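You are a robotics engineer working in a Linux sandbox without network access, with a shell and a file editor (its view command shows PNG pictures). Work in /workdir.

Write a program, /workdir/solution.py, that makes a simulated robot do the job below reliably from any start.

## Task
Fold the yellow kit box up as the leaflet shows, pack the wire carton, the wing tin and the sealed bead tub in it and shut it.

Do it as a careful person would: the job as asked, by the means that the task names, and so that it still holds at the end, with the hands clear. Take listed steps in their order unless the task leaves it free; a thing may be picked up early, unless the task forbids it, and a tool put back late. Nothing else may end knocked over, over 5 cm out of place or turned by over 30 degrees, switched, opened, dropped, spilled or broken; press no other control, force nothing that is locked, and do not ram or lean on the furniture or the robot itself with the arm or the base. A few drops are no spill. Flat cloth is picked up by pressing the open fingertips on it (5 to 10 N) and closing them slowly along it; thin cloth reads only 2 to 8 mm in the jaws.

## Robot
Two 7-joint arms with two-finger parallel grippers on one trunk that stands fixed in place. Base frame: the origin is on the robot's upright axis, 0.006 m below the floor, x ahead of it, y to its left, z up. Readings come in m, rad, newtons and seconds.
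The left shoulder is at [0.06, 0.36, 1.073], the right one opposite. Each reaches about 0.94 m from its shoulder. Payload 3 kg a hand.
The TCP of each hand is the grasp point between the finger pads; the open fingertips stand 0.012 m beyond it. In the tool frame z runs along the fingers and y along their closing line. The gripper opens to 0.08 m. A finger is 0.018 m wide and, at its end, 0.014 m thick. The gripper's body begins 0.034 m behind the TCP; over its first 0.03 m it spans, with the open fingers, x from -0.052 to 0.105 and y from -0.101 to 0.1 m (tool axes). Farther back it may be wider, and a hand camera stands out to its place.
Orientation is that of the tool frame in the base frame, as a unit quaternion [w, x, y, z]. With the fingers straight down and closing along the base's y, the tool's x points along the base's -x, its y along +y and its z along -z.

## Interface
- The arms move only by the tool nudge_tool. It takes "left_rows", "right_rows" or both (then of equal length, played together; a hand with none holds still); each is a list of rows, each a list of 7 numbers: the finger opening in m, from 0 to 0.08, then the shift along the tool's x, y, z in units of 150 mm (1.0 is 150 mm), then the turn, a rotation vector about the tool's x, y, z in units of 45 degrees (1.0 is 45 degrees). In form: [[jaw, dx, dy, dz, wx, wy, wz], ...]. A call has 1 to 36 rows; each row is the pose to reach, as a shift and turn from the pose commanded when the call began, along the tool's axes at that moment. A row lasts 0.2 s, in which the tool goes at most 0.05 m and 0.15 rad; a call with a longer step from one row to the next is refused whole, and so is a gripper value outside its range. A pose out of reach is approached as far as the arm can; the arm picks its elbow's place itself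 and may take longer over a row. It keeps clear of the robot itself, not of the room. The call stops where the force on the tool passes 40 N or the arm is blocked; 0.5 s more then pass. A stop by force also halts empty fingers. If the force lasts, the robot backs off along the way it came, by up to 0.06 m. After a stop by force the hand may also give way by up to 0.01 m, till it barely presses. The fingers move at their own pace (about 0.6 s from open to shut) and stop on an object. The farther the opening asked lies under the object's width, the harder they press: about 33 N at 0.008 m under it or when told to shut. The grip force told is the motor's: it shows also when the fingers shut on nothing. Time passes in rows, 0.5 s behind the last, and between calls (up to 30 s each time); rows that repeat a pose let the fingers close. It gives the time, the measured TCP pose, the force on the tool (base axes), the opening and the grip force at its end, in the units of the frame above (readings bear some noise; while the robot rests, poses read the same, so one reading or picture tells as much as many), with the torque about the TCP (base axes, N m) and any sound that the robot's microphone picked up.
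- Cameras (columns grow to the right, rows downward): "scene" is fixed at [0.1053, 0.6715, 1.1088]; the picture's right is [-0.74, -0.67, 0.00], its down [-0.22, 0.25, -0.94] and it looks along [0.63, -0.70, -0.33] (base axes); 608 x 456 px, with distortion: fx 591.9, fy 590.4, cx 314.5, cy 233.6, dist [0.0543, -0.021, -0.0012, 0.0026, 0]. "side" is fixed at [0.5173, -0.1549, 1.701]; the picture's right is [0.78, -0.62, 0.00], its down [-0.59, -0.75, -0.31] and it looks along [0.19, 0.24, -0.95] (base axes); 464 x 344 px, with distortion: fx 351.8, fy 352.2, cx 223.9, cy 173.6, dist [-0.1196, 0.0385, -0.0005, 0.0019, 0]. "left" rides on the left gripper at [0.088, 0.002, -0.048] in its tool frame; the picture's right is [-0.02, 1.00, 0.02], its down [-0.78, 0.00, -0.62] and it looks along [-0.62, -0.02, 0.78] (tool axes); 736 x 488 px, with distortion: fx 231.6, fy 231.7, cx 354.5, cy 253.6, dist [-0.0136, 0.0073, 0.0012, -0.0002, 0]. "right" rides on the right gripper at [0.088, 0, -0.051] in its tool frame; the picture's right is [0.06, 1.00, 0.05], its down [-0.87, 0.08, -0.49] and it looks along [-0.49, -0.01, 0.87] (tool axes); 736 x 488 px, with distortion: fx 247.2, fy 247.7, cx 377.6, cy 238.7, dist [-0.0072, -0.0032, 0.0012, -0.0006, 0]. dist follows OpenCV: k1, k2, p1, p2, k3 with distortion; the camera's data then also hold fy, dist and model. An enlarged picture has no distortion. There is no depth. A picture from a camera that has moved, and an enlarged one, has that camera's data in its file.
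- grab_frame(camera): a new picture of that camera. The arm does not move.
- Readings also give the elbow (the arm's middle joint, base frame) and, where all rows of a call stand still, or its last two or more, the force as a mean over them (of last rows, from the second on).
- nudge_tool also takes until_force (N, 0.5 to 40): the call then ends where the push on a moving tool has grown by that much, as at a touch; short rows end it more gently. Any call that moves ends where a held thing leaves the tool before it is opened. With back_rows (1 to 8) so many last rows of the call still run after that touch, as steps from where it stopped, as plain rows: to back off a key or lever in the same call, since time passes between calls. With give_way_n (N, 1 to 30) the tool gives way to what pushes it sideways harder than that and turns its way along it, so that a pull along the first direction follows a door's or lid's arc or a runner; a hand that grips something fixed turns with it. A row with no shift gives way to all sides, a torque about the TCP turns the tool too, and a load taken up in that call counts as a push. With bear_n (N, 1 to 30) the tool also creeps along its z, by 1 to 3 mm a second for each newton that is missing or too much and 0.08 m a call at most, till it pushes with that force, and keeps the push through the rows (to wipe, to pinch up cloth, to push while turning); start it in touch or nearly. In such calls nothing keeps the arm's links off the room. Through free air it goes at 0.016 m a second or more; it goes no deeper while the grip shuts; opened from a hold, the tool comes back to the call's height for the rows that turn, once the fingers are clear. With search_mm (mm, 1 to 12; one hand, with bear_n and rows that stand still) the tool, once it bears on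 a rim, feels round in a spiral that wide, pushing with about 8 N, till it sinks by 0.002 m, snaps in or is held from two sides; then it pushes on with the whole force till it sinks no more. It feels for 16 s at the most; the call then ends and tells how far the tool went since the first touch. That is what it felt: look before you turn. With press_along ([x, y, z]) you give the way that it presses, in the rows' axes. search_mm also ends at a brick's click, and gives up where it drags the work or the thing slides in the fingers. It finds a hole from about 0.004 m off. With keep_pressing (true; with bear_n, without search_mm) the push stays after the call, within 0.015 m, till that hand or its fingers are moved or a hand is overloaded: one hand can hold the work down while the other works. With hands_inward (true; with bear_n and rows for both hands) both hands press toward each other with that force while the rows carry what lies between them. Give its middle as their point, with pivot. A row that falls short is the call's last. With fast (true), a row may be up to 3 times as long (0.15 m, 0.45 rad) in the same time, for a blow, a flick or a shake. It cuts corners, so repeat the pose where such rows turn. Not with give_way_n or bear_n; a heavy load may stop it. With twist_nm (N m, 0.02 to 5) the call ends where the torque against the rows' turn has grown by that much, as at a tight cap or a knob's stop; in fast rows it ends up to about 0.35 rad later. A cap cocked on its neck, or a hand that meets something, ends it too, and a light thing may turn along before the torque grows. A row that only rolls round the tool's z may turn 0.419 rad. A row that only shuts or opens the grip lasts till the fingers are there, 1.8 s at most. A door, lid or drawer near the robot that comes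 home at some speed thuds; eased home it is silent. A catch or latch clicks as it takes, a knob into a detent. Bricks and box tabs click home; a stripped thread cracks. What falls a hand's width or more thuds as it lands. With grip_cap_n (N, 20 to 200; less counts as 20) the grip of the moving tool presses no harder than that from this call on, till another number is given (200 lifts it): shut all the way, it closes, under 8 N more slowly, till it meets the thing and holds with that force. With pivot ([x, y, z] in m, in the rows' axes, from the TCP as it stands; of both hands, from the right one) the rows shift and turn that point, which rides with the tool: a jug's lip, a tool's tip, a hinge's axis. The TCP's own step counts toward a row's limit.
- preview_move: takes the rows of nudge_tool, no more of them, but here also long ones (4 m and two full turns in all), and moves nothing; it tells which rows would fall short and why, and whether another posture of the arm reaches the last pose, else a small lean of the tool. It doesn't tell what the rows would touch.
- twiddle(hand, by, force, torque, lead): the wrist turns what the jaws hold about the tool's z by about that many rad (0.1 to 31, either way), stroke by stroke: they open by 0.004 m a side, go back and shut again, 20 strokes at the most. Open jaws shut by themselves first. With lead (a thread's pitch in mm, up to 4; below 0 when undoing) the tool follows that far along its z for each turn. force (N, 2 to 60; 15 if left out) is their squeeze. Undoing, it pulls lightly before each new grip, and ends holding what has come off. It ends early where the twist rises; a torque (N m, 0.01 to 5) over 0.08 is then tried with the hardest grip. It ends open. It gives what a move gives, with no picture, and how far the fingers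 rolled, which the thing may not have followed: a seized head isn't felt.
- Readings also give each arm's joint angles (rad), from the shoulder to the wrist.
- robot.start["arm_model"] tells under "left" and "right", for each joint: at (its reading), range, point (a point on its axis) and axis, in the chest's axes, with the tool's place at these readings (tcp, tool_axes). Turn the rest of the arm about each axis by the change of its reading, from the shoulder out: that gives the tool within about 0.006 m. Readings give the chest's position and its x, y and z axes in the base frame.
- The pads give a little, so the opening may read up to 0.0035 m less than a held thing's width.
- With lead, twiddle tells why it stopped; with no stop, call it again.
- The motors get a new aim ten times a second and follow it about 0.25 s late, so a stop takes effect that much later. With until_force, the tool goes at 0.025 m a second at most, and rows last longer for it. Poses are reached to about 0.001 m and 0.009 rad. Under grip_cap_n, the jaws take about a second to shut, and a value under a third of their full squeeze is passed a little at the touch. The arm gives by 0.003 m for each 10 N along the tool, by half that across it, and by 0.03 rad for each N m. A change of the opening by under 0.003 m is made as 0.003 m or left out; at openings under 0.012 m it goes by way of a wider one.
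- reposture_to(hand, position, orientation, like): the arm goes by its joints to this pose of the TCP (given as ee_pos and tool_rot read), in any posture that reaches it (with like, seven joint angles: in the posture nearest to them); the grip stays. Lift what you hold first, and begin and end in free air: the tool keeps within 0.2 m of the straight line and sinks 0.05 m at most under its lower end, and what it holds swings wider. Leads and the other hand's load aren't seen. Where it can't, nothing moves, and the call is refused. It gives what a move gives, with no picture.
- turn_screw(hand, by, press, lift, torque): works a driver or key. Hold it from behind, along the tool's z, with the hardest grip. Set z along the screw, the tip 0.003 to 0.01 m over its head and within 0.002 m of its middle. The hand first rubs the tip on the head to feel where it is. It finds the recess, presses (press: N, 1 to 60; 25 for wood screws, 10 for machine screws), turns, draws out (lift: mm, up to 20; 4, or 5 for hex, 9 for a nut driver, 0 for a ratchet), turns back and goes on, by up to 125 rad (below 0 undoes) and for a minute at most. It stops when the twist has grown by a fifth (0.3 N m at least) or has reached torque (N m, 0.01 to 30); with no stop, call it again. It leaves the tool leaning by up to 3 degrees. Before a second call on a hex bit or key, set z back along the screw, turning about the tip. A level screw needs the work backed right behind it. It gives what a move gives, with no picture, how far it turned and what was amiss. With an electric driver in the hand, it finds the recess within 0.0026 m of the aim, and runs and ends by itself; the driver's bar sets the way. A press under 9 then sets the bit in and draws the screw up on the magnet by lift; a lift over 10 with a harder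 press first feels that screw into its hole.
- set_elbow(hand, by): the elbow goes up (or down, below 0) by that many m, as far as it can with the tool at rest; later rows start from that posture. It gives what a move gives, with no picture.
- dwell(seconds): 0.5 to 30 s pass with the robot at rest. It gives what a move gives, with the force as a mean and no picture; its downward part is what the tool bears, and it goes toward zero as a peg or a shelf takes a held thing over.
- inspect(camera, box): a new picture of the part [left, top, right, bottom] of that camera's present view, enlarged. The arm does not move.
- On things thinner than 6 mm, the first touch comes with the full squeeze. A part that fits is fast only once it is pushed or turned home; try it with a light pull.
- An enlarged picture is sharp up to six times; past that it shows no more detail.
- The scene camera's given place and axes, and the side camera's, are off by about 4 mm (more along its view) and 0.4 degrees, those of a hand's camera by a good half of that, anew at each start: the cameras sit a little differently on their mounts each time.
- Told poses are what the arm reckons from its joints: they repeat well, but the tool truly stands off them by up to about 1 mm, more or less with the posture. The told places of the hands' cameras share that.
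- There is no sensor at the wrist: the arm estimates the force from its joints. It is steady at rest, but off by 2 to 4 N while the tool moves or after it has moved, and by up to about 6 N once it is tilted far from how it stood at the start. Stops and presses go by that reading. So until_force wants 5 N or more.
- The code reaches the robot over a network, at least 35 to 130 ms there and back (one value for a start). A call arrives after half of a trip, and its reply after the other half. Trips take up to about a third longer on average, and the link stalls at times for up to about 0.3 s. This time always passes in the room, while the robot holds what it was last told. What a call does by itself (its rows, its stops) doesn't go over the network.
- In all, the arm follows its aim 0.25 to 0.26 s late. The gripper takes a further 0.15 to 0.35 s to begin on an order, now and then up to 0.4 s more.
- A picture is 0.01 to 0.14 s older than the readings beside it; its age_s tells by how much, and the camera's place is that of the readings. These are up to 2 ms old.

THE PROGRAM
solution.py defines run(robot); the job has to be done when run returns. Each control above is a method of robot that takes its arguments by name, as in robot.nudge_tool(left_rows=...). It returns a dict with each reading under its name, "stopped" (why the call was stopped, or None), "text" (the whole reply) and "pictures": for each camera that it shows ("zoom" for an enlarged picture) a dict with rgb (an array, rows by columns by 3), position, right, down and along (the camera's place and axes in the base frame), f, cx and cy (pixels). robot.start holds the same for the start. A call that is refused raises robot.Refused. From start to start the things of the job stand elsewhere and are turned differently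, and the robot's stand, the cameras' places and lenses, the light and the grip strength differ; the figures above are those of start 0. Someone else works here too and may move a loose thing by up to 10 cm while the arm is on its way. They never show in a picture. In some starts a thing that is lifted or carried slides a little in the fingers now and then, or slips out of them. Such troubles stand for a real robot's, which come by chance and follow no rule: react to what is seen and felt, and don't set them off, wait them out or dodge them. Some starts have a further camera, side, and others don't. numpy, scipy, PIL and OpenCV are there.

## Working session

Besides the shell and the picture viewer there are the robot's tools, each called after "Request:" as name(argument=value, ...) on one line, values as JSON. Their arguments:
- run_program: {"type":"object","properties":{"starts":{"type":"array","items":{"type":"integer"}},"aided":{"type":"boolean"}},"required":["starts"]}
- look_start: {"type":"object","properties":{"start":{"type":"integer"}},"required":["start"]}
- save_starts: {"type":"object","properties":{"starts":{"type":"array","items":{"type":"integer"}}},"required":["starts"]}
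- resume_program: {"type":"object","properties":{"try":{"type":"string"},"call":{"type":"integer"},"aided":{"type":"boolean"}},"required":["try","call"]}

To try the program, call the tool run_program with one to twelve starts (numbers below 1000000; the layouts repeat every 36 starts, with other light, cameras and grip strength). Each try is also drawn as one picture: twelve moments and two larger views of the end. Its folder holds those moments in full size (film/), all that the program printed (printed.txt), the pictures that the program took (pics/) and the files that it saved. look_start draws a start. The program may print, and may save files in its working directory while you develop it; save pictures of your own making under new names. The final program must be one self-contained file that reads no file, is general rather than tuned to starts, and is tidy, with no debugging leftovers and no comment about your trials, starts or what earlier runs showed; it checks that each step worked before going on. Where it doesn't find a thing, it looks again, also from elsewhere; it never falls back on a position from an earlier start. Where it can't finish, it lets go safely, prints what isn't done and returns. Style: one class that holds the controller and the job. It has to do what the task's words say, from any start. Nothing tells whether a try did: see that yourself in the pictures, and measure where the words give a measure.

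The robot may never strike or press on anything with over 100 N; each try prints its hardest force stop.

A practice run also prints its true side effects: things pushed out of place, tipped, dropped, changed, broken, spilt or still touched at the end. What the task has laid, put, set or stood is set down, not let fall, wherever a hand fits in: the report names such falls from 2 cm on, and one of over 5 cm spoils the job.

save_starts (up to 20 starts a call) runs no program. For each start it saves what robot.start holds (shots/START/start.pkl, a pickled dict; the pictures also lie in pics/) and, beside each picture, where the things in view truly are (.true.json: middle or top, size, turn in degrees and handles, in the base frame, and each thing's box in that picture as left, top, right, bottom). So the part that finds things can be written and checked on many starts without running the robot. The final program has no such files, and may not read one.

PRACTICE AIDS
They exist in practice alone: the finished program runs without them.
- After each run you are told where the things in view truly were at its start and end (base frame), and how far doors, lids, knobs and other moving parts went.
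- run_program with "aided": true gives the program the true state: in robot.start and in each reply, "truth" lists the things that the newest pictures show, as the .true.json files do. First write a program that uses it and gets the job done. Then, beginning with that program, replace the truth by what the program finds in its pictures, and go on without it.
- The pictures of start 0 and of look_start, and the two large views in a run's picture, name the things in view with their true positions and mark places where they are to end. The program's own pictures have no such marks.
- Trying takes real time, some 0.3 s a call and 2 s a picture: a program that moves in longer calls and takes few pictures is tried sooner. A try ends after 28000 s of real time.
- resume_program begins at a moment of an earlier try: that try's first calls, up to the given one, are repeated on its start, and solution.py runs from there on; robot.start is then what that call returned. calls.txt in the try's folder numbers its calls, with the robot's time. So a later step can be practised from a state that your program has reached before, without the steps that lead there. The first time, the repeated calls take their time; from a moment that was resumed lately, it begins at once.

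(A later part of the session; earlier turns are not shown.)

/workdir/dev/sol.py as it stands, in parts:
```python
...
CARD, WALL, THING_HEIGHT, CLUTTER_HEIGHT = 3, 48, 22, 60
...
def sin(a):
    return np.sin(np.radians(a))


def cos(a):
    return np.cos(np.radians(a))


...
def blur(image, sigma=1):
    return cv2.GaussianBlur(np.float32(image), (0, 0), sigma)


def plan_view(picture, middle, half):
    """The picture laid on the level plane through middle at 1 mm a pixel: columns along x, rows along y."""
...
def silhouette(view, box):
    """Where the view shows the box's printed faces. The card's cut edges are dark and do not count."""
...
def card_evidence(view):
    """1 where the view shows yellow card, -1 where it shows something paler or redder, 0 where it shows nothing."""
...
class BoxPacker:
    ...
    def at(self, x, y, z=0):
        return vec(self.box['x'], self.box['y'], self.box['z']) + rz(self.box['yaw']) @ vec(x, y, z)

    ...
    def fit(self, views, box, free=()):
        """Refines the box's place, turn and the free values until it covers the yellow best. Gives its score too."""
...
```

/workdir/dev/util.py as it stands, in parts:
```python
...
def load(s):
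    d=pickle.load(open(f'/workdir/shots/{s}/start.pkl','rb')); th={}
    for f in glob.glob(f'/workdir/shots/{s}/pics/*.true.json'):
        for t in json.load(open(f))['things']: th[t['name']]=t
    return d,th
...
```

Request:
run_program(starts=[29,56,57,60,62,65], aided=true)

```text
start 29: the program ran to its end; ended at 1375 s after 752 calls; force stops 0; side effects: none; picture: runs/094_start29/film.png
truly, at the start (base frame, m): yellow kit box middle [0.7, 0.217, 0.746], turned 25.0 degrees; wire carton middle [0.655, -0.063, 0.753], turned -158.0 degrees; yellow kit box inside top [0.699, 0.218, 0.747], turned 25.0 degrees; wing tin middle [0.864, 0.025, 0.753], turned -157.0 degrees; sealed bead tub middle [0.858, -0.059, 0.755], turned -18.0 degrees; round punch middle [0.65, -0.146, 0.774], turned -87.0 degrees; round punch middle [0.696, -0.144, 0.774], turned -87.0 degrees; round punch middle [0.743, -0.142, 0.774], turned -87.0 degrees; round punch middle [0.789, -0.139, 0.774], turned -87.0 degrees; punch stand middle [0.766, -0.141, 0.752], turned -87.0 degrees; round punch middle [0.836, -0.137, 0.774], turned -87.0 degrees; yellow kit box left back ear middle [0.57, 0.26, 0.746], turned to 0.0 degrees (shut 90.0, open 0.0); yellow kit box left lid wing middle [0.54, 0.348, 0.746], turned to 0.0 degrees (shut 90.0, open 0.0); guide plate middle [0.674, -0.335, 0.752], turned -93.0 degrees; yellow kit box back wall middle [0.66, 0.302, 0.746], turned to -0.0 degrees (shut 90.0, open 0.0); yellow kit box lid middle [0.622, 0.383, 0.746], turned to -0.0 degrees (shut 90.0, open 0.0)
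truly, at the end (base frame, m): yellow kit box middle [0.655, 0.095, 0.746], turned 66.0 degrees; wire carton middle [0.63, 0.127, 0.756], turned 66.0 degrees; yellow kit box inside top [0.653, 0.096, 0.747], turned 66.0 degrees; wing tin middle [0.68, 0.113, 0.756], turned -24.0 degrees; sealed bead tub middle [0.641, 0.066, 0.758], turned -103.0 degrees; yellow kit box lid flap middle [0.45, 0.186, 0.861], turned to 45.5 degrees (shut 90.0, open 0.0); yellow kit box lid middle [0.504, 0.162, 0.807], turned to -1.1 degrees (shut 90.0, open 0.0); yellow kit box wall top middle [0.718, 0.067, 0.791], turned to 91.4 degrees (shut 90.0, open 0.0); yellow kit box right back ear middle [0.614, 0.169, 0.768], turned to 92.0 degrees (shut 90.0, open 0.0); yellow kit box left back ear middle [0.574, 0.076, 0.767], turned to 94.1 degrees (shut 90.0, open 0.0); yellow kit box left lid wing middle [0.466, 0.082, 0.809], turned to 0.2 degrees (shut 90.0, open 0.0); yellow kit box right lid wing middle [0.539, 0.244, 0.809], turned to 0.2 degrees (shut 90.0, open 0.0); yellow kit box left side middle [0.624, 0.026, 0.768], turned to 91.7 degrees (shut 90.0, open 0.0); yellow kit box back wall middle [0.572, 0.132, 0.758], turned to 34.2 degrees (shut 90.0, open 0.0); yellow kit box right side middle [0.686, 0.165, 0.768], turned to 89.7 degrees (shut 90.0, open 0.0); yellow kit box inner wall middle [0.714, 0.069, 0.768], turned to 87.7 degrees (shut 90.0, open 0.0)
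truly, parts that move: yellow kit box left back ear turns from 90 (shut) to 0 (open) degrees: 0 at the start, 0 to 158.6 on the way, 94.1 at the end; yellow kit box left lid wing turns from 90 (shut) to 0 (open) degrees: 0 at the start, 0 to 0.2 on the way, 0.2 at the end; yellow kit box back wall turns from 90 (shut) to 0 (open) degrees: -0 at the start, -1.4 to 39.4 on the way, 34.2 at the end; yellow kit box lid turns from 90 (shut) to 0 (open) degrees: -0 at the start, -2.4 to 12.4 on the way, -1.1 at the end; yellow kit box left side turns from 90 (shut) to 0 (open) degrees: 0 at the start, 0 to 120.2 on the way, 91.7 at the end; yellow kit box right side turns from 90 (shut) to 0 (open) degrees: -0 at the start, -0 to 134.8 on the way, 89.7 at the end; yellow kit box right back ear turns from 90 (shut) to 0 (open) degrees: 0 at the start, -0.4 to 159.8 on the way, 92 at the end; yellow kit box front wall turns from 90 (shut) to 0 (open) degrees: -0 at the start, -0 to 91.2 on the way, 89.4 at the end

start 56: the program ran to its end; ended at 1236 s after 651 calls; force stops 0; side effects: none; picture: runs/094_start56/film.png
truly, at the start (base frame, m): yellow kit box middle [0.647, 0.256, 0.74], turned 35.0 degrees; wire carton middle [0.694, 0.042, 0.747], turned 101.0 degrees; yellow kit box inside top [0.646, 0.258, 0.742], turned 35.0 degrees; wing tin middle [0.818, 0.086, 0.747], turned -169.0 degrees; sealed bead tub middle [0.564, 0.011, 0.748], turned 125.0 degrees; yellow kit box left back ear middle [0.512, 0.277, 0.74], turned to 0.0 degrees (shut 90.0, open 0.0); yellow kit box left lid wing middle [0.468, 0.359, 0.74], turned to 0.0 degrees (shut 90.0, open 0.0); yellow kit box back wall middle [0.593, 0.334, 0.74], turned to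 -0.0 degrees (shut 90.0, open 0.0); yellow kit box lid middle [0.542, 0.407, 0.74], turned to -0.0 degrees (shut 90.0, open 0.0); round punch middle [0.593, -0.058, 0.767], turned -88.0 degrees; yellow kit box left side middle [0.565, 0.2, 0.74], turned to 0.0 degrees (shut 90.0, open 0.0); yellow kit box lid flap middle [0.494, 0.476, 0.74], turned to 0.0 degrees (shut 90.0, open 0.0); round punch middle [0.636, -0.057, 0.767], turned -88.0 degrees; yellow kit box right lid wing middle [0.614, 0.46, 0.74], turned to 0.0 degrees (shut 90.0, open 0.0); yellow kit box right back ear middle [0.675, 0.39, 0.74], turned to 0.0 degrees (shut 90.0, open 0.0); round punch middle [0.68, -0.056, 0.767], turned -88.0 degrees
truly, at the end (base frame, m): yellow kit box middle [0.615, 0.171, 0.74], turned 66.0 degrees; wire carton middle [0.59, 0.203, 0.75], turned -114.0 degrees; yellow kit box inside top [0.614, 0.172, 0.742], turned 66.0 degrees; wing tin middle [0.641, 0.188, 0.75], turned 156.0 degrees; sealed bead tub middle [0.605, 0.145, 0.751], turned -139.0 degrees; yellow kit box lid flap middle [0.42, 0.257, 0.869], turned to 45.9 degrees (shut 90.0, open 0.0); yellow kit box lid middle [0.47, 0.235, 0.809], turned to 0.0 degrees (shut 90.0, open 0.0); yellow kit box right lid wing middle [0.504, 0.317, 0.811], turned to 0.3 degrees (shut 90.0, open 0.0); yellow kit box left lid wing middle [0.432, 0.154, 0.811], turned to 0.1 degrees (shut 90.0, open 0.0); yellow kit box wall top middle [0.678, 0.143, 0.786], turned to 82.1 degrees (shut 90.0, open 0.0); yellow kit box right back ear middle [0.575, 0.245, 0.763], turned to 94.5 degrees (shut 90.0, open 0.0); yellow kit box left back ear middle [0.534, 0.151, 0.762], turned to 93.4 degrees (shut 90.0, open 0.0); guide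 plate middle [0.601, -0.263, 0.745], turned -80.0 degrees; yellow kit box back wall middle [0.533, 0.207, 0.754], turned to 38.4 degrees (shut 90.0, open 0.0); yellow kit box left side middle [0.585, 0.101, 0.763], turned to 90.4 degrees (shut 90.0, open 0.0); yellow kit box right side middle [0.646, 0.241, 0.763], turned to 89.1 degrees (shut 90.0, open 0.0)
truly, parts that move: yellow kit box left back ear turns from 90 (shut) to 0 (open) degrees: 0 at the start, 0 to 157.5 on the way, 93.4 at the end; yellow kit box left lid wing turns from 90 (shut) to 0 (open) degrees: 0 at the start, 0 to 0.1 on the way, 0.1 at the end; yellow kit box back wall turns from 90 (shut) to 0 (open) degrees: -0 at the start, -0.9 to 40 on the way, 38.4 at the end; yellow kit box lid turns from 90 (shut) to 0 (open) degrees: -0 at the start, -2.4 to 11.2 on the way, 0 at the end; yellow kit box left side turns from 90 (shut) to 0 (open) degrees: 0 at the start, 0 to 119.8 on the way, 90.4 at the end; yellow kit box lid flap turns from 90 (shut) to 0 (open) degrees: 0 at the start, -2.4 to 50.8 on the way, 45.9 at the end; yellow kit box right lid wing turns from 90 (shut) to 0 (open) degrees: 0 at the start, 0 to 0.3 on the way, 0.3 at the end; yellow kit box right back ear turns from 90 (shut) to 0 (open) degrees: 0 at the start, 0 to 160.9 on the way, 94.5 at the end

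start 57: the program ran to its end; ended at 1076 s after 544 calls; force stops 0; side effects: none; picture: runs/094_start57/film.png
truly, at the start (base frame, m): yellow kit box middle [0.747, 0.197, 0.734], turned 0.0 degrees; wire carton middle [0.874, -0.13, 0.743], turned 180.0 degrees; yellow kit box inside top [0.747, 0.198, 0.736], turned 0.0 degrees; wing tin middle [0.633, -0.093, 0.741], turned 79.0 degrees; sealed bead tub middle [0.729, -0.125, 0.743], turned 32.0 degrees; round punch middle [0.656, -0.229, 0.761], turned -89.0 degrees; yellow kit box left back ear middle [0.648, 0.291, 0.734], turned to 0.0 degrees (shut 90.0, open 0.0); yellow kit box left side middle [0.647, 0.198, 0.734], turned to -0.0 degrees (shut 90.0, open 0.0); round punch middle [0.699, -0.229, 0.761], turned -89.0 degrees; yellow kit box left lid wing middle [0.659, 0.384, 0.734], turned to 0.0 degrees (shut 90.0, open 0.0); yellow kit box back wall middle [0.747, 0.291, 0.734], turned to -0.0 degrees (shut 90.0, open 0.0); round punch middle [0.741, -0.228, 0.761], turned -89.0 degrees; guide plate middle [0.65, -0.387, 0.74], turned -84.0 degrees; yellow kit box left front ear middle [0.647, 0.101, 0.734], turned to -0.0 degrees (shut 90.0, open 0.0); yellow kit box lid middle [0.748, 0.38, 0.734], turned to 0.0 degrees (shut 90.0, open 0.0); round punch middle [0.784, -0.227, 0.761], turned -89.0 degrees
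truly, at the end (base frame, m): yellow kit box middle [0.655, 0.03, 0.734], turned 66.0 degrees; wire carton middle [0.63, 0.065, 0.746], turned 156.0 degrees; yellow kit box inside top [0.654, 0.031, 0.736], turned 66.0 degrees; wing tin middle [0.681, 0.049, 0.744], turned 156.0 degrees; sealed bead tub middle [0.643, 0.002, 0.746], turned 161.0 degrees; yellow kit box lid flap middle [0.46, 0.117, 0.862], turned to 45.6 degrees (shut 90.0, open 0.0); yellow kit box lid middle [0.51, 0.095, 0.803], turned to -0.2 degrees (shut 90.0, open 0.0); yellow kit box left lid wing middle [0.471, 0.015, 0.805], turned to 0.2 degrees (shut 90.0, open 0.0); yellow kit box right lid wing middle [0.544, 0.177, 0.805], turned to 0.2 degrees (shut 90.0, open 0.0); yellow kit box wall top middle [0.718, 0.002, 0.78], turned to 81.7 degrees (shut 90.0, open 0.0); yellow kit box left back ear middle [0.573, 0.011, 0.757], turned to 92.5 degrees (shut 90.0, open 0.0); yellow kit box right back ear middle [0.616, 0.104, 0.757], turned to 94.4 degrees (shut 90.0, open 0.0); yellow kit box back wall middle [0.574, 0.067, 0.749], turned to 38.2 degrees (shut 90.0, open 0.0); yellow kit box left side middle [0.624, -0.04, 0.757], turned to 89.8 degrees (shut 90.0, open 0.0); yellow kit box right side middle [0.686, 0.1, 0.757], turned to 89.5 degrees (shut 90.0, open 0.0); yellow kit box inner wall middle [0.714, 0.004, 0.758], turned to 97.3 degrees (shut 90.0, open 0.0)
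truly, parts that move: yellow kit box left back ear turns from 90 (shut) to 0 (open) degrees: 0 at the start, 0 to 156 on the way, 92.5 at the end; yellow kit box left side turns from 90 (shut) to 0 (open) degrees: -0 at the start, -0 to 119.6 on the way, 89.8 at the end; yellow kit box left lid wing turns from 90 (shut) to 0 (open) degrees: 0 at the start, 0 to 0.2 on the way, 0.2 at the end; yellow kit box back wall turns from 90 (shut) to 0 (open) degrees: -0 at the start, -1.5 to 40.3 on the way, 38.2 at the end; yellow kit box left front ear turns from 90 (shut) to 0 (open) degrees: -0 at the start, -0 to 146.4 on the way, 89.6 at the end; yellow kit box lid turns from 90 (shut) to 0 (open) degrees: 0 at the start, -2.5 to 11.4 on the way, -0.2 at the end; yellow kit box right side turns from 90 (shut) to 0 (open) degrees: -0 at the start, -0 to 134.4 on the way, 89.5 at the end; yellow kit box right back ear turns from 90 (shut) to 0 (open) degrees: 0 at the start, 0 to 159.7 on the way, 94.4 at the end

start 60: the program ran to its end; ended at 1003 s after 521 calls; force stops 0; side effects: none; picture: runs/094_start60/film.png
truly, at the start (base frame, m): yellow kit box middle [0.668, 0.161, 0.749], turned -18.0 degrees; wire carton middle [0.803, -0.106, 0.756], turned 175.0 degrees; yellow kit box inside top [0.669, 0.163, 0.75], turned -18.0 degrees; wing tin middle [0.723, -0.058, 0.756], turned 152.0 degrees; sealed bead tub middle [0.641, -0.052, 0.757], turned 1.0 degrees; round punch middle [0.616, -0.227, 0.78], turned -84.0 degrees; round punch middle [0.666, -0.222, 0.78], turned -84.0 degrees; round punch middle [0.567, -0.232, 0.78], turned -84.0 degrees; round punch middle [0.715, -0.216, 0.78], turned -84.0 degrees; punch stand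 middle [0.69, -0.219, 0.756], turned -84.0 degrees; round punch middle [0.764, -0.211, 0.78], turned -84.0 degrees; yellow kit box left back ear middle [0.603, 0.281, 0.749], turned to 0.0 degrees (shut 90.0, open 0.0); yellow kit box left side middle [0.574, 0.192, 0.749], turned to -0.0 degrees (shut 90.0, open 0.0); round punch middle [0.814, -0.206, 0.78], turned -84.0 degrees; yellow kit box left lid wing middle [0.642, 0.366, 0.749], turned to 0.0 degrees (shut 90.0, open 0.0); cutter die middle [0.714, -0.382, 0.771], turned -101.0 degrees
truly, at the end (base frame, m): yellow kit box middle [0.617, 0.108, 0.749], turned 66.0 degrees; wire carton middle [0.595, 0.143, 0.759], turned -114.0 degrees; yellow kit box inside top [0.616, 0.109, 0.75], turned 66.0 degrees; wing tin middle [0.647, 0.117, 0.759], turned -113.0 degrees; sealed bead tub middle [0.606, 0.082, 0.76], turned 6.0 degrees; yellow kit box lid flap middle [0.423, 0.195, 0.877], turned to 45.5 degrees (shut 90.0, open 0.0); round punch middle [0.567, -0.232, 0.78], turned -84.0 degrees; yellow kit box lid middle [0.472, 0.173, 0.818], turned to -0.0 degrees (shut 90.0, open 0.0); round punch middle [0.616, -0.227, 0.78], turned -84.0 degrees; yellow kit box right lid wing middle [0.507, 0.255, 0.82], turned to 0.1 degrees (shut 90.0, open 0.0); yellow kit box left lid wing middle [0.434, 0.093, 0.82], turned to 0.4 degrees (shut 90.0, open 0.0); yellow kit box wall top middle [0.68, 0.08, 0.794], turned to 83.1 degrees (shut 90.0, open 0.0); yellow kit box right back ear middle [0.579, 0.182, 0.772], turned to 95.4 degrees (shut 90.0, open 0.0); yellow kit box left back ear middle [0.535, 0.089, 0.771], turned to 92.6 degrees (shut 90.0, open 0.0); yellow kit box back wall middle [0.536, 0.145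, 0.763], turned to 38.4 degrees (shut 90.0, open 0.0); yellow kit box right side middle [0.649, 0.178, 0.772], turned to 88.9 degrees (shut 90.0, open 0.0)
truly, parts that move: yellow kit box left back ear turns from 90 (shut) to 0 (open) degrees: 0 at the start, 0 to 156.1 on the way, 92.6 at the end; yellow kit box left side turns from 90 (shut) to 0 (open) degrees: -0 at the start, -0 to 120.5 on the way, 89.9 at the end; yellow kit box left lid wing turns from 90 (shut) to 0 (open) degrees: 0 at the start, 0 to 0.4 on the way, 0.4 at the end; yellow kit box back wall turns from 90 (shut) to 0 (open) degrees: -0 at the start, -1.5 to 40.3 on the way, 38.4 at the end; yellow kit box right side turns from 90 (shut) to 0 (open) degrees: -0 at the start, -0 to 135.2 on the way, 88.9 at the end; yellow kit box right back ear turns from 90 (shut) to 0 (open) degrees: 0 at the start, -1 to 160.7 on the way, 95.4 at the end; yellow kit box front wall turns from 90 (shut) to 0 (open) degrees: -0 at the start, -0.1 to 90.8 on the way, 89.4 at the end; yellow kit box lid turns from 90 (shut) to 0 (open) degrees: 0 at the start, -2.5 to 11 on the way, -0 at the end

start 62: the program ran to its end; ended at 1159 s after 625 calls; force stops 0; side effects: none; picture: runs/094_start62/film.png
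truly, at the start (base frame, m): yellow kit box middle [0.731, 0.209, 0.748], turned 3.0 degrees; wire carton middle [0.688, -0.078, 0.755], turned 152.0 degrees; yellow kit box inside top [0.731, 0.211, 0.749], turned 3.0 degrees; wing tin middle [0.587, -0.03, 0.755], turned 94.0 degrees; sealed bead tub middle [0.844, -0.078, 0.755], turned -48.0 degrees; round punch middle [0.654, -0.151, 0.775], turned -93.0 degrees; round punch middle [0.61, -0.149, 0.775], turned -93.0 degrees; round punch middle [0.698, -0.154, 0.775], turned -93.0 degrees; round punch middle [0.743, -0.156, 0.775], turned -93.0 degrees; punch stand middle [0.72, -0.155, 0.754], turned -93.0 degrees; round punch middle [0.787, -0.158, 0.775], turned -93.0 degrees; guide plate middle [0.647, -0.336, 0.753], turned -91.0 degrees; cutter die middle [0.736, -0.324, 0.772], turned -92.0 degrees; round punch middle [0.831, -0.16, 0.775], turned -93.0 degrees; yellow kit box left back ear middle [0.627, 0.298, 0.748], turned to 0.0 degrees (shut 90.0, open 0.0); yellow kit box left lid wing middle [0.633, 0.39, 0.748], turned to 0.0 degrees (shut 90.0, open 0.0)
truly, at the end (base frame, m): yellow kit box middle [0.621, 0.088, 0.748], turned 66.0 degrees; wire carton middle [0.599, 0.124, 0.758], turned 156.0 degrees; yellow kit box inside top [0.619, 0.089, 0.749], turned 66.0 degrees; wing tin middle [0.648, 0.105, 0.758], turned 156.0 degrees; sealed bead tub middle [0.61, 0.059, 0.758], turned -102.0 degrees; yellow kit box lid flap middle [0.428, 0.176, 0.878], turned to 45.5 degrees (shut 90.0, open 0.0); yellow kit box lid middle [0.477, 0.154, 0.818], turned to 0.0 degrees (shut 90.0, open 0.0); yellow kit box left lid wing middle [0.438, 0.074, 0.82], turned to 0.2 degrees (shut 90.0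, open 0.0); yellow kit box right lid wing middle [0.511, 0.236, 0.82], turned to 0.2 degrees (shut 90.0, open 0.0); yellow kit box wall top middle [0.683, 0.06, 0.793], turned to 80.8 degrees (shut 90.0, open 0.0); yellow kit box left back ear middle [0.539, 0.069, 0.77], turned to 92.1 degrees (shut 90.0, open 0.0); yellow kit box right back ear middle [0.582, 0.163, 0.77], turned to 94.4 degrees (shut 90.0, open 0.0); yellow kit box back wall middle [0.54, 0.125, 0.762], turned to 39.0 degrees (shut 90.0, open 0.0); yellow kit box left side middle [0.589, 0.019, 0.77], turned to 89.6 degrees (shut 90.0, open 0.0); yellow kit box right side middle [0.653, 0.158, 0.77], turned to 89.1 degrees (shut 90.0, open 0.0); yellow kit box inner wall middle [0.68, 0.062, 0.771], turned to 98.2 degrees (shut 90.0, open 0.0)
truly, parts that move: yellow kit box left back ear turns from 90 (shut) to 0 (open) degrees: 0 at the start, 0 to 155.9 on the way, 92.1 at the end; yellow kit box left lid wing turns from 90 (shut) to 0 (open) degrees: 0 at the start, 0 to 0.2 on the way, 0.2 at the end; yellow kit box left side turns from 90 (shut) to 0 (open) degrees: -0 at the start, -0 to 119.9 on the way, 89.6 at the end; yellow kit box back wall turns from 90 (shut) to 0 (open) degrees: -0 at the start, -1.5 to 40.6 on the way, 39 at the end; yellow kit box lid turns from 90 (shut) to 0 (open) degrees: 0 at the start, -2.4 to 9.8 on the way, 0 at the end; yellow kit box right side turns from 90 (shut) to 0 (open) degrees: -0 at the start, -0 to 134.7 on the way, 89.1 at the end; yellow kit box right back ear turns from 90 (shut) to 0 (open) degrees: 0 at the start, -0.2 to 159.3 on the way, 94.4 at the end; yellow kit box front wall turns from 90 (shut) to 0 (open) degrees: -0 at the start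, -0.1 to 91.4 on the way, 89.4 at the end

start 65: the program ran to its end; ended at 931 s after 489 calls; force stops 0; side effects: none; picture: runs/094_start65/film.png
truly, at the start (base frame, m): yellow kit box middle [0.7, 0.217, 0.746], turned 25.0 degrees; wire carton middle [0.655, -0.062, 0.753], turned -157.0 degrees; yellow kit box inside top [0.699, 0.218, 0.747], turned 25.0 degrees; wing tin middle [0.864, 0.025, 0.753], turned -157.0 degrees; sealed bead tub middle [0.858, -0.059, 0.755], turned -18.0 degrees; yellow kit box left lid wing middle [0.54, 0.348, 0.746], turned to 0.0 degrees (shut 90.0, open 0.0); yellow kit box left back ear middle [0.57, 0.26, 0.746], turned to 0.0 degrees (shut 90.0, open 0.0); yellow kit box lid middle [0.622, 0.383, 0.746], turned to -0.0 degrees (shut 90.0, open 0.0); yellow kit box back wall middle [0.66, 0.302, 0.746], turned to -0.0 degrees (shut 90.0, open 0.0); yellow kit box lid flap middle [0.586, 0.459, 0.746], turned to 0.0 degrees (shut 90.0, open 0.0); round punch middle [0.65, -0.146, 0.774], turned -87.0 degrees; round punch middle [0.696, -0.144, 0.774], turned -87.0 degrees; yellow kit box left side middle [0.61, 0.175, 0.746], turned to 0.0 degrees (shut 90.0, open 0.0); yellow kit box right lid wing middle [0.702, 0.423, 0.746], turned to 0.0 degrees (shut 90.0, open 0.0); guide plate middle [0.674, -0.335, 0.752], turned -93.0 degrees; round punch middle [0.743, -0.141, 0.774], turned -87.0 degrees
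truly, at the end (base frame, m): yellow kit box middle [0.655, 0.179, 0.746], turned 66.0 degrees; wire carton middle [0.659, -0.043, 0.753], turned -10.0 degrees; yellow kit box inside top [0.654, 0.18, 0.747], turned 66.0 degrees; wing tin middle [0.864, 0.025, 0.753], turned -157.0 degrees; sealed bead tub middle [0.858, -0.059, 0.755], turned -18.0 degrees; yellow kit box lid flap middle [0.464, 0.265, 0.877], turned to 45.7 degrees (shut 90.0, open 0.0); yellow kit box right lid wing middle [0.546, 0.325, 0.819], turned to 0.3 degrees (shut 90.0, open 0.0); yellow kit box lid middle [0.512, 0.243, 0.817], turned to 0.1 degrees (shut 90.0, open 0.0); round punch middle [0.65, -0.146, 0.774], turned -87.0 degrees; yellow kit box right back ear middle [0.616, 0.253, 0.768], turned to 95.2 degrees (shut 90.0, open 0.0); round punch middle [0.696, -0.144, 0.774], turned -87.0 degrees; guide plate middle [0.674, -0.335, 0.752], turned -93.0 degrees; yellow kit box left lid wing middle [0.473, 0.163, 0.819], turned to 0.2 degrees (shut 90.0, open 0.0); yellow kit box back wall middle [0.574, 0.215, 0.76], turned to 39.5 degrees (shut 90.0, open 0.0); yellow kit box right side middle [0.687, 0.249, 0.768], turned to 89.0 degrees (shut 90.0, open 0.0); round punch middle [0.743, -0.141, 0.774], turned -87.0 degrees
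truly, parts that move: yellow kit box left lid wing turns from 90 (shut) to 0 (open) degrees: 0 at the start, 0 to 0.2 on the way, 0.2 at the end; yellow kit box left back ear turns from 90 (shut) to 0 (open) degrees: 0 at the start, 0 to 156.3 on the way, 92.7 at the end; yellow kit box lid turns from 90 (shut) to 0 (open) degrees: -0 at the start, -2.4 to 9.9 on the way, 0.1 at the end; yellow kit box back wall turns from 90 (shut) to 0 (open) degrees: -0 at the start, -1.5 to 40.6 on the way, 39.5 at the end; yellow kit box lid flap turns from 90 (shut) to 0 (open) degrees: 0 at the start, -2.5 to 50.3 on the way, 45.7 at the end; yellow kit box left side turns from 90 (shut) to 0 (open) degrees: 0 at the start, 0 to 120 on the way, 90.1 at the end; yellow kit box right lid wing turns from 90 (shut) to 0 (open) degrees: 0 at the start, 0 to 0.3 on the way, 0.3 at the end; yellow kit box right back ear turns from 90 (shut) to 0 (open) degrees: 0 at the start, 0 to 161.4 on the way, 95.2 at the end
Not done: pack the wire carton, and all after it (the left hand has no proper grip: its jaws are 0.0 mm apart).
```

```bash
cd /workdir && for r in runs/094_*; do echo $r; awk '/== .*pack the wire/{p=1} p' $r/log.txt | grep -v " spot" | cut -c1-170; done
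```

```text
runs/094_start29
== 304 t=661 pack the wire carton
 320 look 652,183,66 err -1.9 1.9 -0.0
 346 near 4.5 -1.5 1.8
 SETBACK 355 ['pack:976', '_once:1218'] forced alarm
 367 look 652,182,66 err -1.9 1.4 -0.0 ba=40/39
 391 near 4.0 -1.0 1.4
 SETBACK 398 ['pack:976', '_once:1218'] forced alarm
 410 look 652,182,66 err -2.4 1.4 -0.2 ba=40/39
 437 near 4.5 -1.0 2.0
 SETBACK 447 ['pack:976', '_once:1218'] forced alarm
 459 look 652,182,66 err -2.4 0.9 -0.2 ba=40/39
 485 near 5.5 -0.5 2.0
 ! 487 pack:978 go l F2 o47.0 g18 e15 stopped in row 10 (left hand): the force on the tool changed by as much as was asked; the commanded pose now l
 497 look 652,182,66 err -2.4 1.4 -0.2
 503 look 652,182,66 err -1.9 0.9 -0.2 ba=38/38
== 503 t=971 pack the wing tin
 ! 533 pack:962 hover l F2 o0.0 e5 stopped in row 10 (left hand): the force on the tool changed by as much as was asked; the commanded pose now l
 ! 551 pack:962 hover l F2 o0.0 e5 stopped in row 9 (left hand): the force on the tool changed by as much as was asked; the commanded pose now li
 578 near 6.0 74.0 -14.4
 ! 580 pack:978 go l F6 o33.4 g19 e41 stopped in row 3 (left hand): the force on the tool changed by as much as was asked; the commanded pose now li
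 ! 587 pack:983 put_back l F1 o33.4 g18 e3 stopped in row 3 (left hand): the force on the tool changed by as much as was asked; the commanded pose now li
 SETBACK 587 ['pack:980'] the wing tin does not reach the floor of the box
 599 look 660,255,53 err -1.4 1.9 -0.2 ba=34/35
 615 look 652,212,66 err -2.4 0.9 -0.4
 642 near 4.5 0.5 1.6
 ! 644 pack:978 go l F1 o32.8 g16 e9 stopped in row 11 (left hand): the force on the tool changed by as much as was asked; the commanded pose now l
 654 look 652,212,66 err -2.4 0.9 -0.4
 660 look 652,212,66 err -2.4 0.9 -0.4 ba=34/34
== 660 t=1229 pack the bead tub
 676 look 653,95,66 err -2.4 0.4 -0.2
 ! 690 pack:962 hover r F3 o0.0 e10 stopped in row 7 (right hand): the force on the tool changed by as much as was asked; the commanded pose now l
 ! 706 pack:962 hover r F4 o0.0 e9 stopped in row 7 (right hand): the force on the tool changed by as much as was asked; the commanded pose now l
 731 near -1.0 -0.5 -0.8
 744 look 653,95,66 err -2.4 0.4 -0.2
 750 look 653,95,66 err -2.4 0.4 -0.2 ba=34/34
END 750 t=1374
  x=655 y=95 z=744 ya=66 lbe=94 ba=34 le=92 ri=90 rbe=92 fr=89 to=91 rfe=90 lfe=90 in=88 fl=46
runs/094_start56
== 336 t=730 pack the wire carton
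 352 look 614,231,66 err -0.7 -0.2 0.0
 378 near -0.5 -8.0 51.2
 SETBACK 387 ['pack:976', '_once:1218'] forced alarm
 399 look 615,231,66 err -0.2 -0.2 0.0 ba=40/39
 425 near 7.0 -3.5 46.2
 SETBACK 434 ['pack:976', '_once:1218'] forced alarm
 446 look 614,231,66 err -0.7 -0.2 0.0 ba=40/39
 485 near -2.0 -6.0 52.8
 SETBACK 492 ['pack:976', '_once:1218'] forced alarm
 504 look 614,232,67 err -0.7 0.3 -0.4 ba=40/39
 531 near 8.0 -1.0 45.0
 543 look 615,233,67 err -1.7 -0.2 -0.4
 549 look 615,233,67 err -1.7 -0.2 -0.4 ba=40/39
== 549 t=1067 pack the wing tin
 573 near -10.0 6.0 50.8
 585 look 618,232,67 err -1.2 0.3 -0.4
 591 look 618,232,67 err -0.7 0.3 -0.4 ba=38/39
== 591 t=1138 pack the bead tub
 607 look 614,171,66 err -0.7 -0.2 0.0
 630 near 0.5 2.0 -0.4
 643 look 614,171,66 err -0.7 -0.2 0.0
 649 look 615,171,66 err -0.2 -0.2 0.2 ba=38/38
END 649 t=1234
  x=615 y=171 z=739 ya=66 lbe=93 ba=38 le=90 fl=46 rbe=94 ri=89 fr=89 to=82 rfe=90 lfe=90 in=97
runs/094_start57
== 327 t=723 pack the wire carton
 343 look 655,63,66 err -0.9 1.0 0.2
 ! 357 pack:962 hover r F4 o0.0 e7 stopped in row 8 (right hand): the force on the tool changed by as much as was asked; the commanded pose now l
 381 near 0.5 2.0 -0.8
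 ! 383 pack:978 go r F1 o42.0 g16 e8 stopped in row 9 (right hand): the force on the tool changed by as much as was asked; the commanded pose now l
 394 look 655,63,66 err -0.9 1.0 0.2
 400 look 655,63,66 err -0.9 1.0 0.2 ba=38/38
== 400 t=848 pack the wing tin
 422 near 2.0 0.0 -1.6
 SETBACK 429 ['pack:976', '_once:1218'] forced alarm
 441 look 656,63,66 err -0.4 1.0 0.2 ba=38/38
 464 near 1.0 0.0 -1.2
 477 look 656,63,66 err -0.4 1.0 0.2
 483 look 656,63,66 err -0.4 1.0 0.2 ba=38/38
== 483 t=976 pack the bead tub
 499 look 654,30,66 err -1.2 0.3 0.0
 523 near 2.0 1.0 -1.2
 536 look 654,30,66 err -1.2 0.3 0.0
 542 look 654,30,66 err -1.2 0.3 0.0 ba=38/38
END 542 t=1075
  x=655 y=30 z=733 ya=66 lbe=92 le=90 ba=38 lfe=90 ri=90 rbe=94 fr=89 to=82 rfe=90 in=97 fl=46
runs/094_start60
== 337 t=722 pack the wire carton
 353 look 615,109,66 err -1.3 2.3 0.0
 376 near 1.0 1.0 -2.0
 389 look 615,109,66 err -2.3 2.3 -0.2
 395 look 615,109,66 err -2.3 2.3 -0.2 ba=40/38
== 395 t=816 pack the wing tin
 417 near -0.5 3.0 -1.4
 SETBACK 424 ['pack:976', '_once:1218'] forced alarm
 436 look 616,109,66 err -1.3 1.8 -0.2 ba=38/38
 459 near 1.5 0.0 -1.2
 472 look 616,109,66 err -1.3 0.8 -0.2
 478 look 616,109,66 err -1.3 1.3 0.0 ba=38/38
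== 478 t=940 pack the bead tub
 500 near 2.0 0.0 -1.6
 513 look 616,110,66 err -1.3 1.8 0.0
 519 look 616,109,66 err -1.3 1.3 0.0 ba=38/38
END 519 t=1002
  x=617 y=108 z=747 ya=66 lbe=93 le=90 ba=38 ri=89 rbe=95 fr=89 to=83 lfe=90 rfe=90 in=96 fl=46
runs/094_start62
== 339 t=721 pack the wire carton
 355 look 623,123,66 err 0.1 -1.1 0.0
 SETBACK 369 ['pack:966', 'check_grip:371'] the right hand has no proper grip: its jaws are 0.6 mm apart
 381 look 623,123,66 err 0.1 -1.1 0.0 ba=40/40
 403 near -0.5 1.0 -0.8
 416 look 623,123,66 err 0.1 -1.1 0.0
 422 look 623,123,66 err -0.4 -1.1 -0.2 ba=40/39
== 422 t=852 pack the wing tin
 444 near -1.5 0.0 -1.2
 SETBACK 451 ['pack:976', '_once:1218'] forced alarm
 463 look 623,122,66 err -0.4 -1.6 -0.2 ba=40/39
 488 near 4.5 0.5 1.6
 SETBACK 496 ['pack:976', '_once:1218'] forced alarm
 508 look 623,122,66 err -0.4 -1.6 -0.2 ba=40/39
 531 near -2.0 1.0 -1.2
 544 look 623,122,66 err -0.4 -1.6 -0.4
 550 look 623,122,66 err 0.1 -1.6 -0.4 ba=40/39
== 550 t=1042 pack the bead tub
 566 look 621,86,65 err -0.4 -1.6 -0.6
 ! 580 pack:962 hover r F1 o0.0 e6 stopped in row 11 (right hand): the force on the tool changed by as much as was asked; the commanded pose now 
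 604 near -1.0 3.0 -0.8
 617 look 621,87,66 err 0.1 -1.1 -0.4
 623 look 621,87,66 err -0.4 -0.6 -0.4 ba=40/39
END 623 t=1158
  x=621 y=88 z=746 ya=66 lbe=92 le=90 ba=39 ri=89 rbe=94 fr=89 to=81 rfe=90 lfe=90 in=98 fl=46
runs/094_start65
== 308 t=655 pack the wire carton
 324 look 654,179,66 err -1.3 -0.4 -0.2
 350 near 6.0 1.0 2.4
 ! 359 pack:983 put_back l F1 o46.4 g17 e11 stopped in row 2 (left hand): the force on the tool changed by as much as was asked; the commanded pose now li
 SETBACK 359 ['pack:976', '_once:1218'] forced alarm
 371 look 654,179,66 err -1.3 -0.4 -0.2 ba=40/40
 395 near 9.0 -1.5 3.2
 SETBACK 402 ['pack:976', '_once:1218'] forced alarm
 414 look 654,179,66 err -1.3 -0.4 -0.2 ba=40/40
 ! 436 pack:975 carry l F1 o23.1 e1 stopped in row 5 (left hand): the held thing left the tool; the commanded pose is now the measured one
 SETBACK 437 ['pack:975', 'carry:949'] the left hand has no proper grip: its jaws are 0.7 mm apart
 449 look 654,179,66 err -1.3 -0.4 -0.2 ba=40/40
 ! 468 pack:975 carry l F0 o42.0 e0 stopped in row 3 (left hand): the held thing left the tool; the commanded pose is now the measured one
 SETBACK 469 ['pack:975', 'carry:949'] the left hand has no proper grip: its jaws are 0.0 mm apart
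 481 look 654,179,66 err -1.3 -0.4 -0.2 ba=40/40
END 487 t=931
  x=655 y=179 z=744 ya=66 lbe=93 ba=40 fl=46 le=90 rbe=95 ri=89 fr=89 to=81 lfe=90 rfe=90 in=98
```

```bash
cd /workdir/dev && cat > t50.py <<'E'
import pickle,sys,glob
from sol import *
out=[]
for f in sys.argv[1:]:
    d=pickle.load(open(f'/workdir/runs/{f}.pkl','rb')); b=BoxPacker.__new__(BoxPacker); vars(b).update(d['after'])
    s=d['shots'][0]; pic={**s,'rgb':cv2.imdecode(s['png'],1)}
    v=plan_view(pic,b.at(0,40),400)
    im=cv2.cvtColor(np.uint8(127+127*card_evidence(v)),cv2.COLOR_GRAY2BGR)
    cv2.drawContours(im,cv2.findContours(silhouette(v,b.box),cv2.RETR_EXTERNAL,1)[0],-1,(0,0,255),2)
    out.append(np.hstack([cv2.resize(pic['rgb'][...,::-1],(500,330)),cv2.resize(im,(330,330),interpolation=cv2.INTER_AREA)]))
cv2.imwrite('/tmp/a.png',np.vstack(out))
E
python3 t50.py 094_start56/near_378 094_start65/near_395 094_start62/near_604; cd ..; sed -n '430,437p;462,469p' runs/094_start65/full.txt | cut -c1-200;  sed -n '430,437p;462,469p' runs/094_start65/q.txt | cut -c1-200
```

```text
430 pack:965 jaws l F2 o47.7 g18 e1  
431 pack:975 carry l F0 o47.7 g18 e0  
432 pack:975 carry l F0 o47.7 g18 e1  
433 pack:975 carry l F2 o47.7 g18 e1  
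434 pack:975 carry l F1 o47.7 g19 e1  
435 pack:975 carry l F1 o47.7 g18 e1  
436 pack:975 carry l F1 o23.1 e1 stopped in row 5 (left hand): the held thing left the tool; the commanded pose is now the measured one 
437 pack:975 carry l F1 o0.7 e0  
462 pack:962 hover l F1 o63.6 e0  
463 pack:962 hover   
464 pack:963 go l F1 o63.6 e1  
465 pack:965 jaws l F2 o46.9 g19 e0  
466 pack:975 carry l F2 o46.9 g18 e1  
467 pack:975 carry l F1 o46.9 g19 e0  
468 pack:975 carry l F0 o42.0 e0 stopped in row 3 (left hand): the held thing left the tool; the commanded pose is now the measured one 
469 pack:975 carry l F0 o0.0 e0  
430 ('left', [0.58, 0.94, 0.03, 1.49, 0.09, 0.6, 0.92], [656.0, -59.0, 762.0], [-0.2, -0.8, 1.5])
431 ('left', [0.58, 0.81, 0.02, 1.54, 0.09, 0.68, 0.93], [656.0, -59.0, 824.0], [0.0, -0.4, -0.2])
432 ('left', [0.64, 0.86, -0.03, 1.41, 0.03, 0.87, 1.0], [656.0, -59.0, 824.0], [0.2, 0.2, -0.2])
433 ('left', [0.5, 0.87, 0.15, 1.4, -0.15, 0.88, 0.1], [657.0, -59.0, 825.0], [-1.1, -0.9, -1.7])
434 ('left', [0.37, 0.9, 0.32, 1.4, -0.32, 0.9, -0.8], [656.0, -58.0, 824.0], [-0.2, 0.1, 0.7])
435 ('left', [0.25, 0.94, 0.49, 1.38, -0.49, 0.94, -1.71], [657.0, -58.0, 824.0], [0.0, 0.0, -1.3])
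436 ('left', [0.18, 0.97, 0.58, 1.38, -0.58, 0.96, -2.27], [657.0, -58.0, 823.0], [0.1, -0.3, 0.4])
437 ('left', [0.18, 0.97, 0.58, 1.38, -0.58, 0.96, -2.27], [657.0, -58.0, 824.0], [0.1, -0.5, 0.6])
462 ('left', [0.52, 0.79, 0.07, 1.64, 0.57, 0.5, -1.33], [660.0, -54.0, 821.0], [-0.7, 0.7, 0.3])
463
464 ('left', [0.52, 0.91, 0.08, 1.59, 0.61, 0.44, -1.39], [660.0, -54.0, 764.0], [-0.3, -1.0, 0.8])
465 ('left', [0.52, 0.91, 0.08, 1.58, 0.61, 0.44, -1.39], [660.0, -54.0, 764.0], [-0.5, -1.4, 1.0])
466 ('left', [0.53, 0.76, 0.06, 1.65, 0.57, 0.51, -1.32], [659.0, -54.0, 832.0], [-0.8, 0.2, -1.3])
467 ('left', [0.77, 0.86, -0.22, 1.4, 0.22, 0.9, -0.92], [660.0, -53.0, 833.0], [0.9, 0.0, 0.6])
468 ('left', [0.75, 0.86, -0.19, 1.4, 0.19, 0.9, -1.22], [660.0, -54.0, 833.0], [0.3, -0.2, -0.3])
469 ('left', [0.75, 0.86, -0.19, 1.4, 0.19, 0.9, -1.22], [660.0, -54.0, 833.0], [-0.1, -0.3, 0.0])
```

View /tmp/a.png

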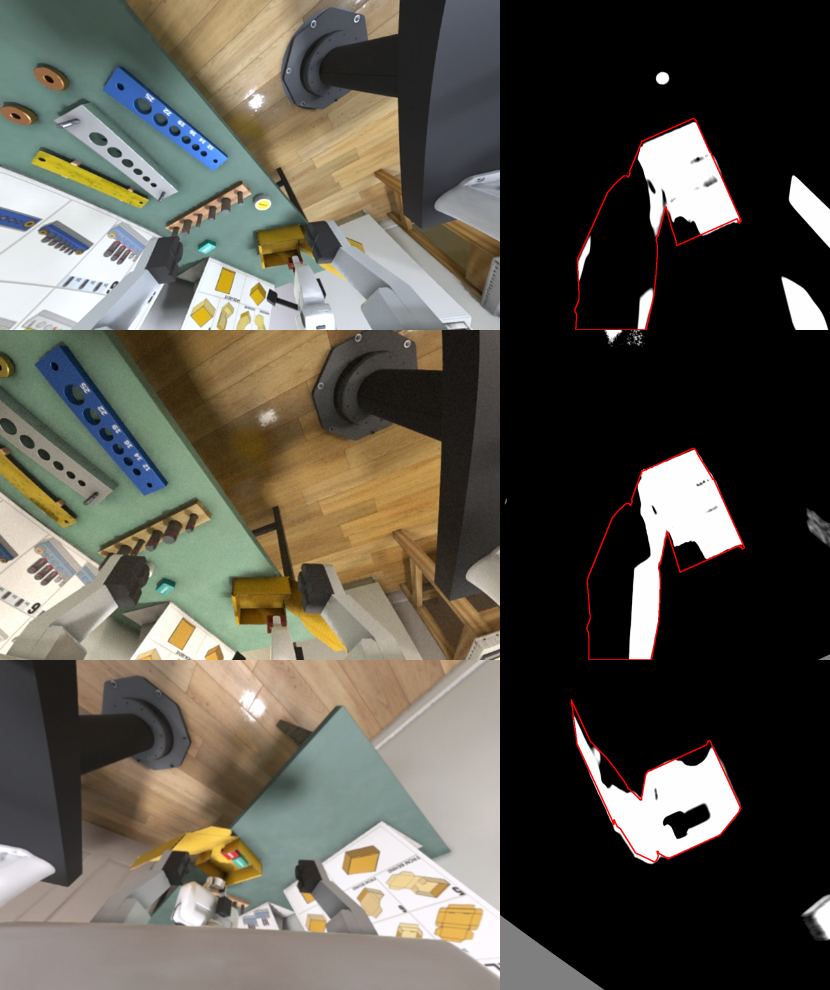

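```bash
cd /workdir/dev && nproc && cat > t51.py <<'E'
import pickle,sys,glob
from sol import *
from multiprocessing import Pool
def one(f):
    rng=np.random.default_rng(int(f[-7:-4]))
    d=pickle.load(open(f,'rb')); b=BoxPacker.__new__(BoxPacker); vars(b).update(d['after'])
    pics=[{**s,'rgb':cv2.imdecode(s['png'],1)} for s in d['shots']]
    true=dict(b.box); out=[]
    for r in (0,20,35,70):
        a=rng.uniform(0,360); b.box={**true,'x':true['x']+r*cos(a),'y':true['y']+r*sin(a)}
        views=[plan_view(p,b.at(0,0,WALL),int(sys.argv[2])) for p in pics]
        s,box=b.fit(views,b.box)
        s0=sum(blur(card_evidence(v))[silhouette(v,b.box)>0].sum() for v in views)
        out.append(f"{norm([box[k]-b.box[k] for k in ('x','y','yaw')]):5.1f} {s-s0:6.0f}")
    return f[14:-4]+' '+d['args'][0]+' '+' | '.join(out)
with Pool(4) as p: print('\n'.join(p.map(one,sorted(glob.glob(f'/workdir/runs/{sys.argv[1]}/near_*.pkl')))))
E
python3 t51.py '094*' 150
```

```text
2
094_start29/near_346 r   2.0    306 |  18.8   7966 |  37.2  22728 |  72.6  41020
094_start29/near_391 r   1.6    274 |  19.8   7287 |  34.6  16320 |  70.0  24783
094_start29/near_437 r   1.9    272 |  19.3   6715 |  35.0  13319 |  69.8  21511
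094_start29/near_485 r   0.9    143 |  19.8   8219 |  34.7  17978 |  72.9  38926
094_start29/near_578 r  76.6  40479 |  57.4  30823 |  42.6  23527 | 143.3  67759
094_start29/near_642 r   1.1     36 |  20.4  12649 |  35.4  25906 |  70.8  39513
094_start29/near_731 l   2.8    426 |  21.3  11398 |  36.8  18417 |  72.5  31361
094_start56/near_378 r   2.2    303 |  19.9  11188 |  35.3  20894 |  70.6  35184
094_start56/near_425 r   2.2    403 |  19.8  10675 |  34.9  21309 |  72.3  32273
094_start56/near_485 r   3.6    892 |  18.2   7491 |  37.0  17243 |  74.3  33811
094_start56/near_531 r   3.6    720 |  21.3   7391 |  35.1  15078 |  72.5  32837
094_start56/near_573 r   2.1    322 |  19.8   9629 |  36.6  18189 |  69.3  46642
094_start56/near_630 l   2.1    149 |  20.0   9349 |  33.6  18827 |  77.0  25223
094_start57/near_381 l   2.5    189 |  25.0   8999 |  41.4  16946 |  68.6  31901
094_start57/near_422 l   1.1     73 |  20.1  11347 |  34.2  12368 |  70.1  48242
094_start57/near_464 l   2.0    221 |  18.5   5669 |  37.0  21830 |  71.0  48720
094_start57/near_523 l   2.3    301 |  19.5  10506 |  33.2  15964 |  73.5  31215
094_start60/near_376 l   4.6    357 |  19.8  10457 |  37.7  20532 |  73.5  35422
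094_start60/near_417 l   2.2    219 |  16.6   4345 |  36.0  18972 |  67.7  25369
094_start60/near_459 l   1.4    214 |  18.8   5115 |  34.1  16486 |  69.4  42284
094_start60/near_500 l   2.5    236 |  23.0  12062 |  36.7  19433 |  11.2   1812
094_start62/near_403 l  14.0   1283 |  33.1   9808 |  30.9  17556 |  98.5  24011
094_start62/near_444 l   3.6    619 |  22.6  13878 |  34.6  21138 |  72.7  30574
094_start62/near_488 r   0.6     12 |  19.1  12827 |  34.7  16744 |  69.8  30086
094_start62/near_531 l   3.2    710 |  23.8  10364 |  30.1  12211 |  72.6  31987
094_start62/near_604 l   3.1    284 |  20.1  10887 |  34.6  19696 |  68.0  43782
094_start65/near_350 r   0.6    154 |  20.1  10268 |  35.3  20286 |  70.8  32530
094_start65/near_395 r   0.8    171 |  19.6  10028 |  34.5  14418 |  77.5  29744
```

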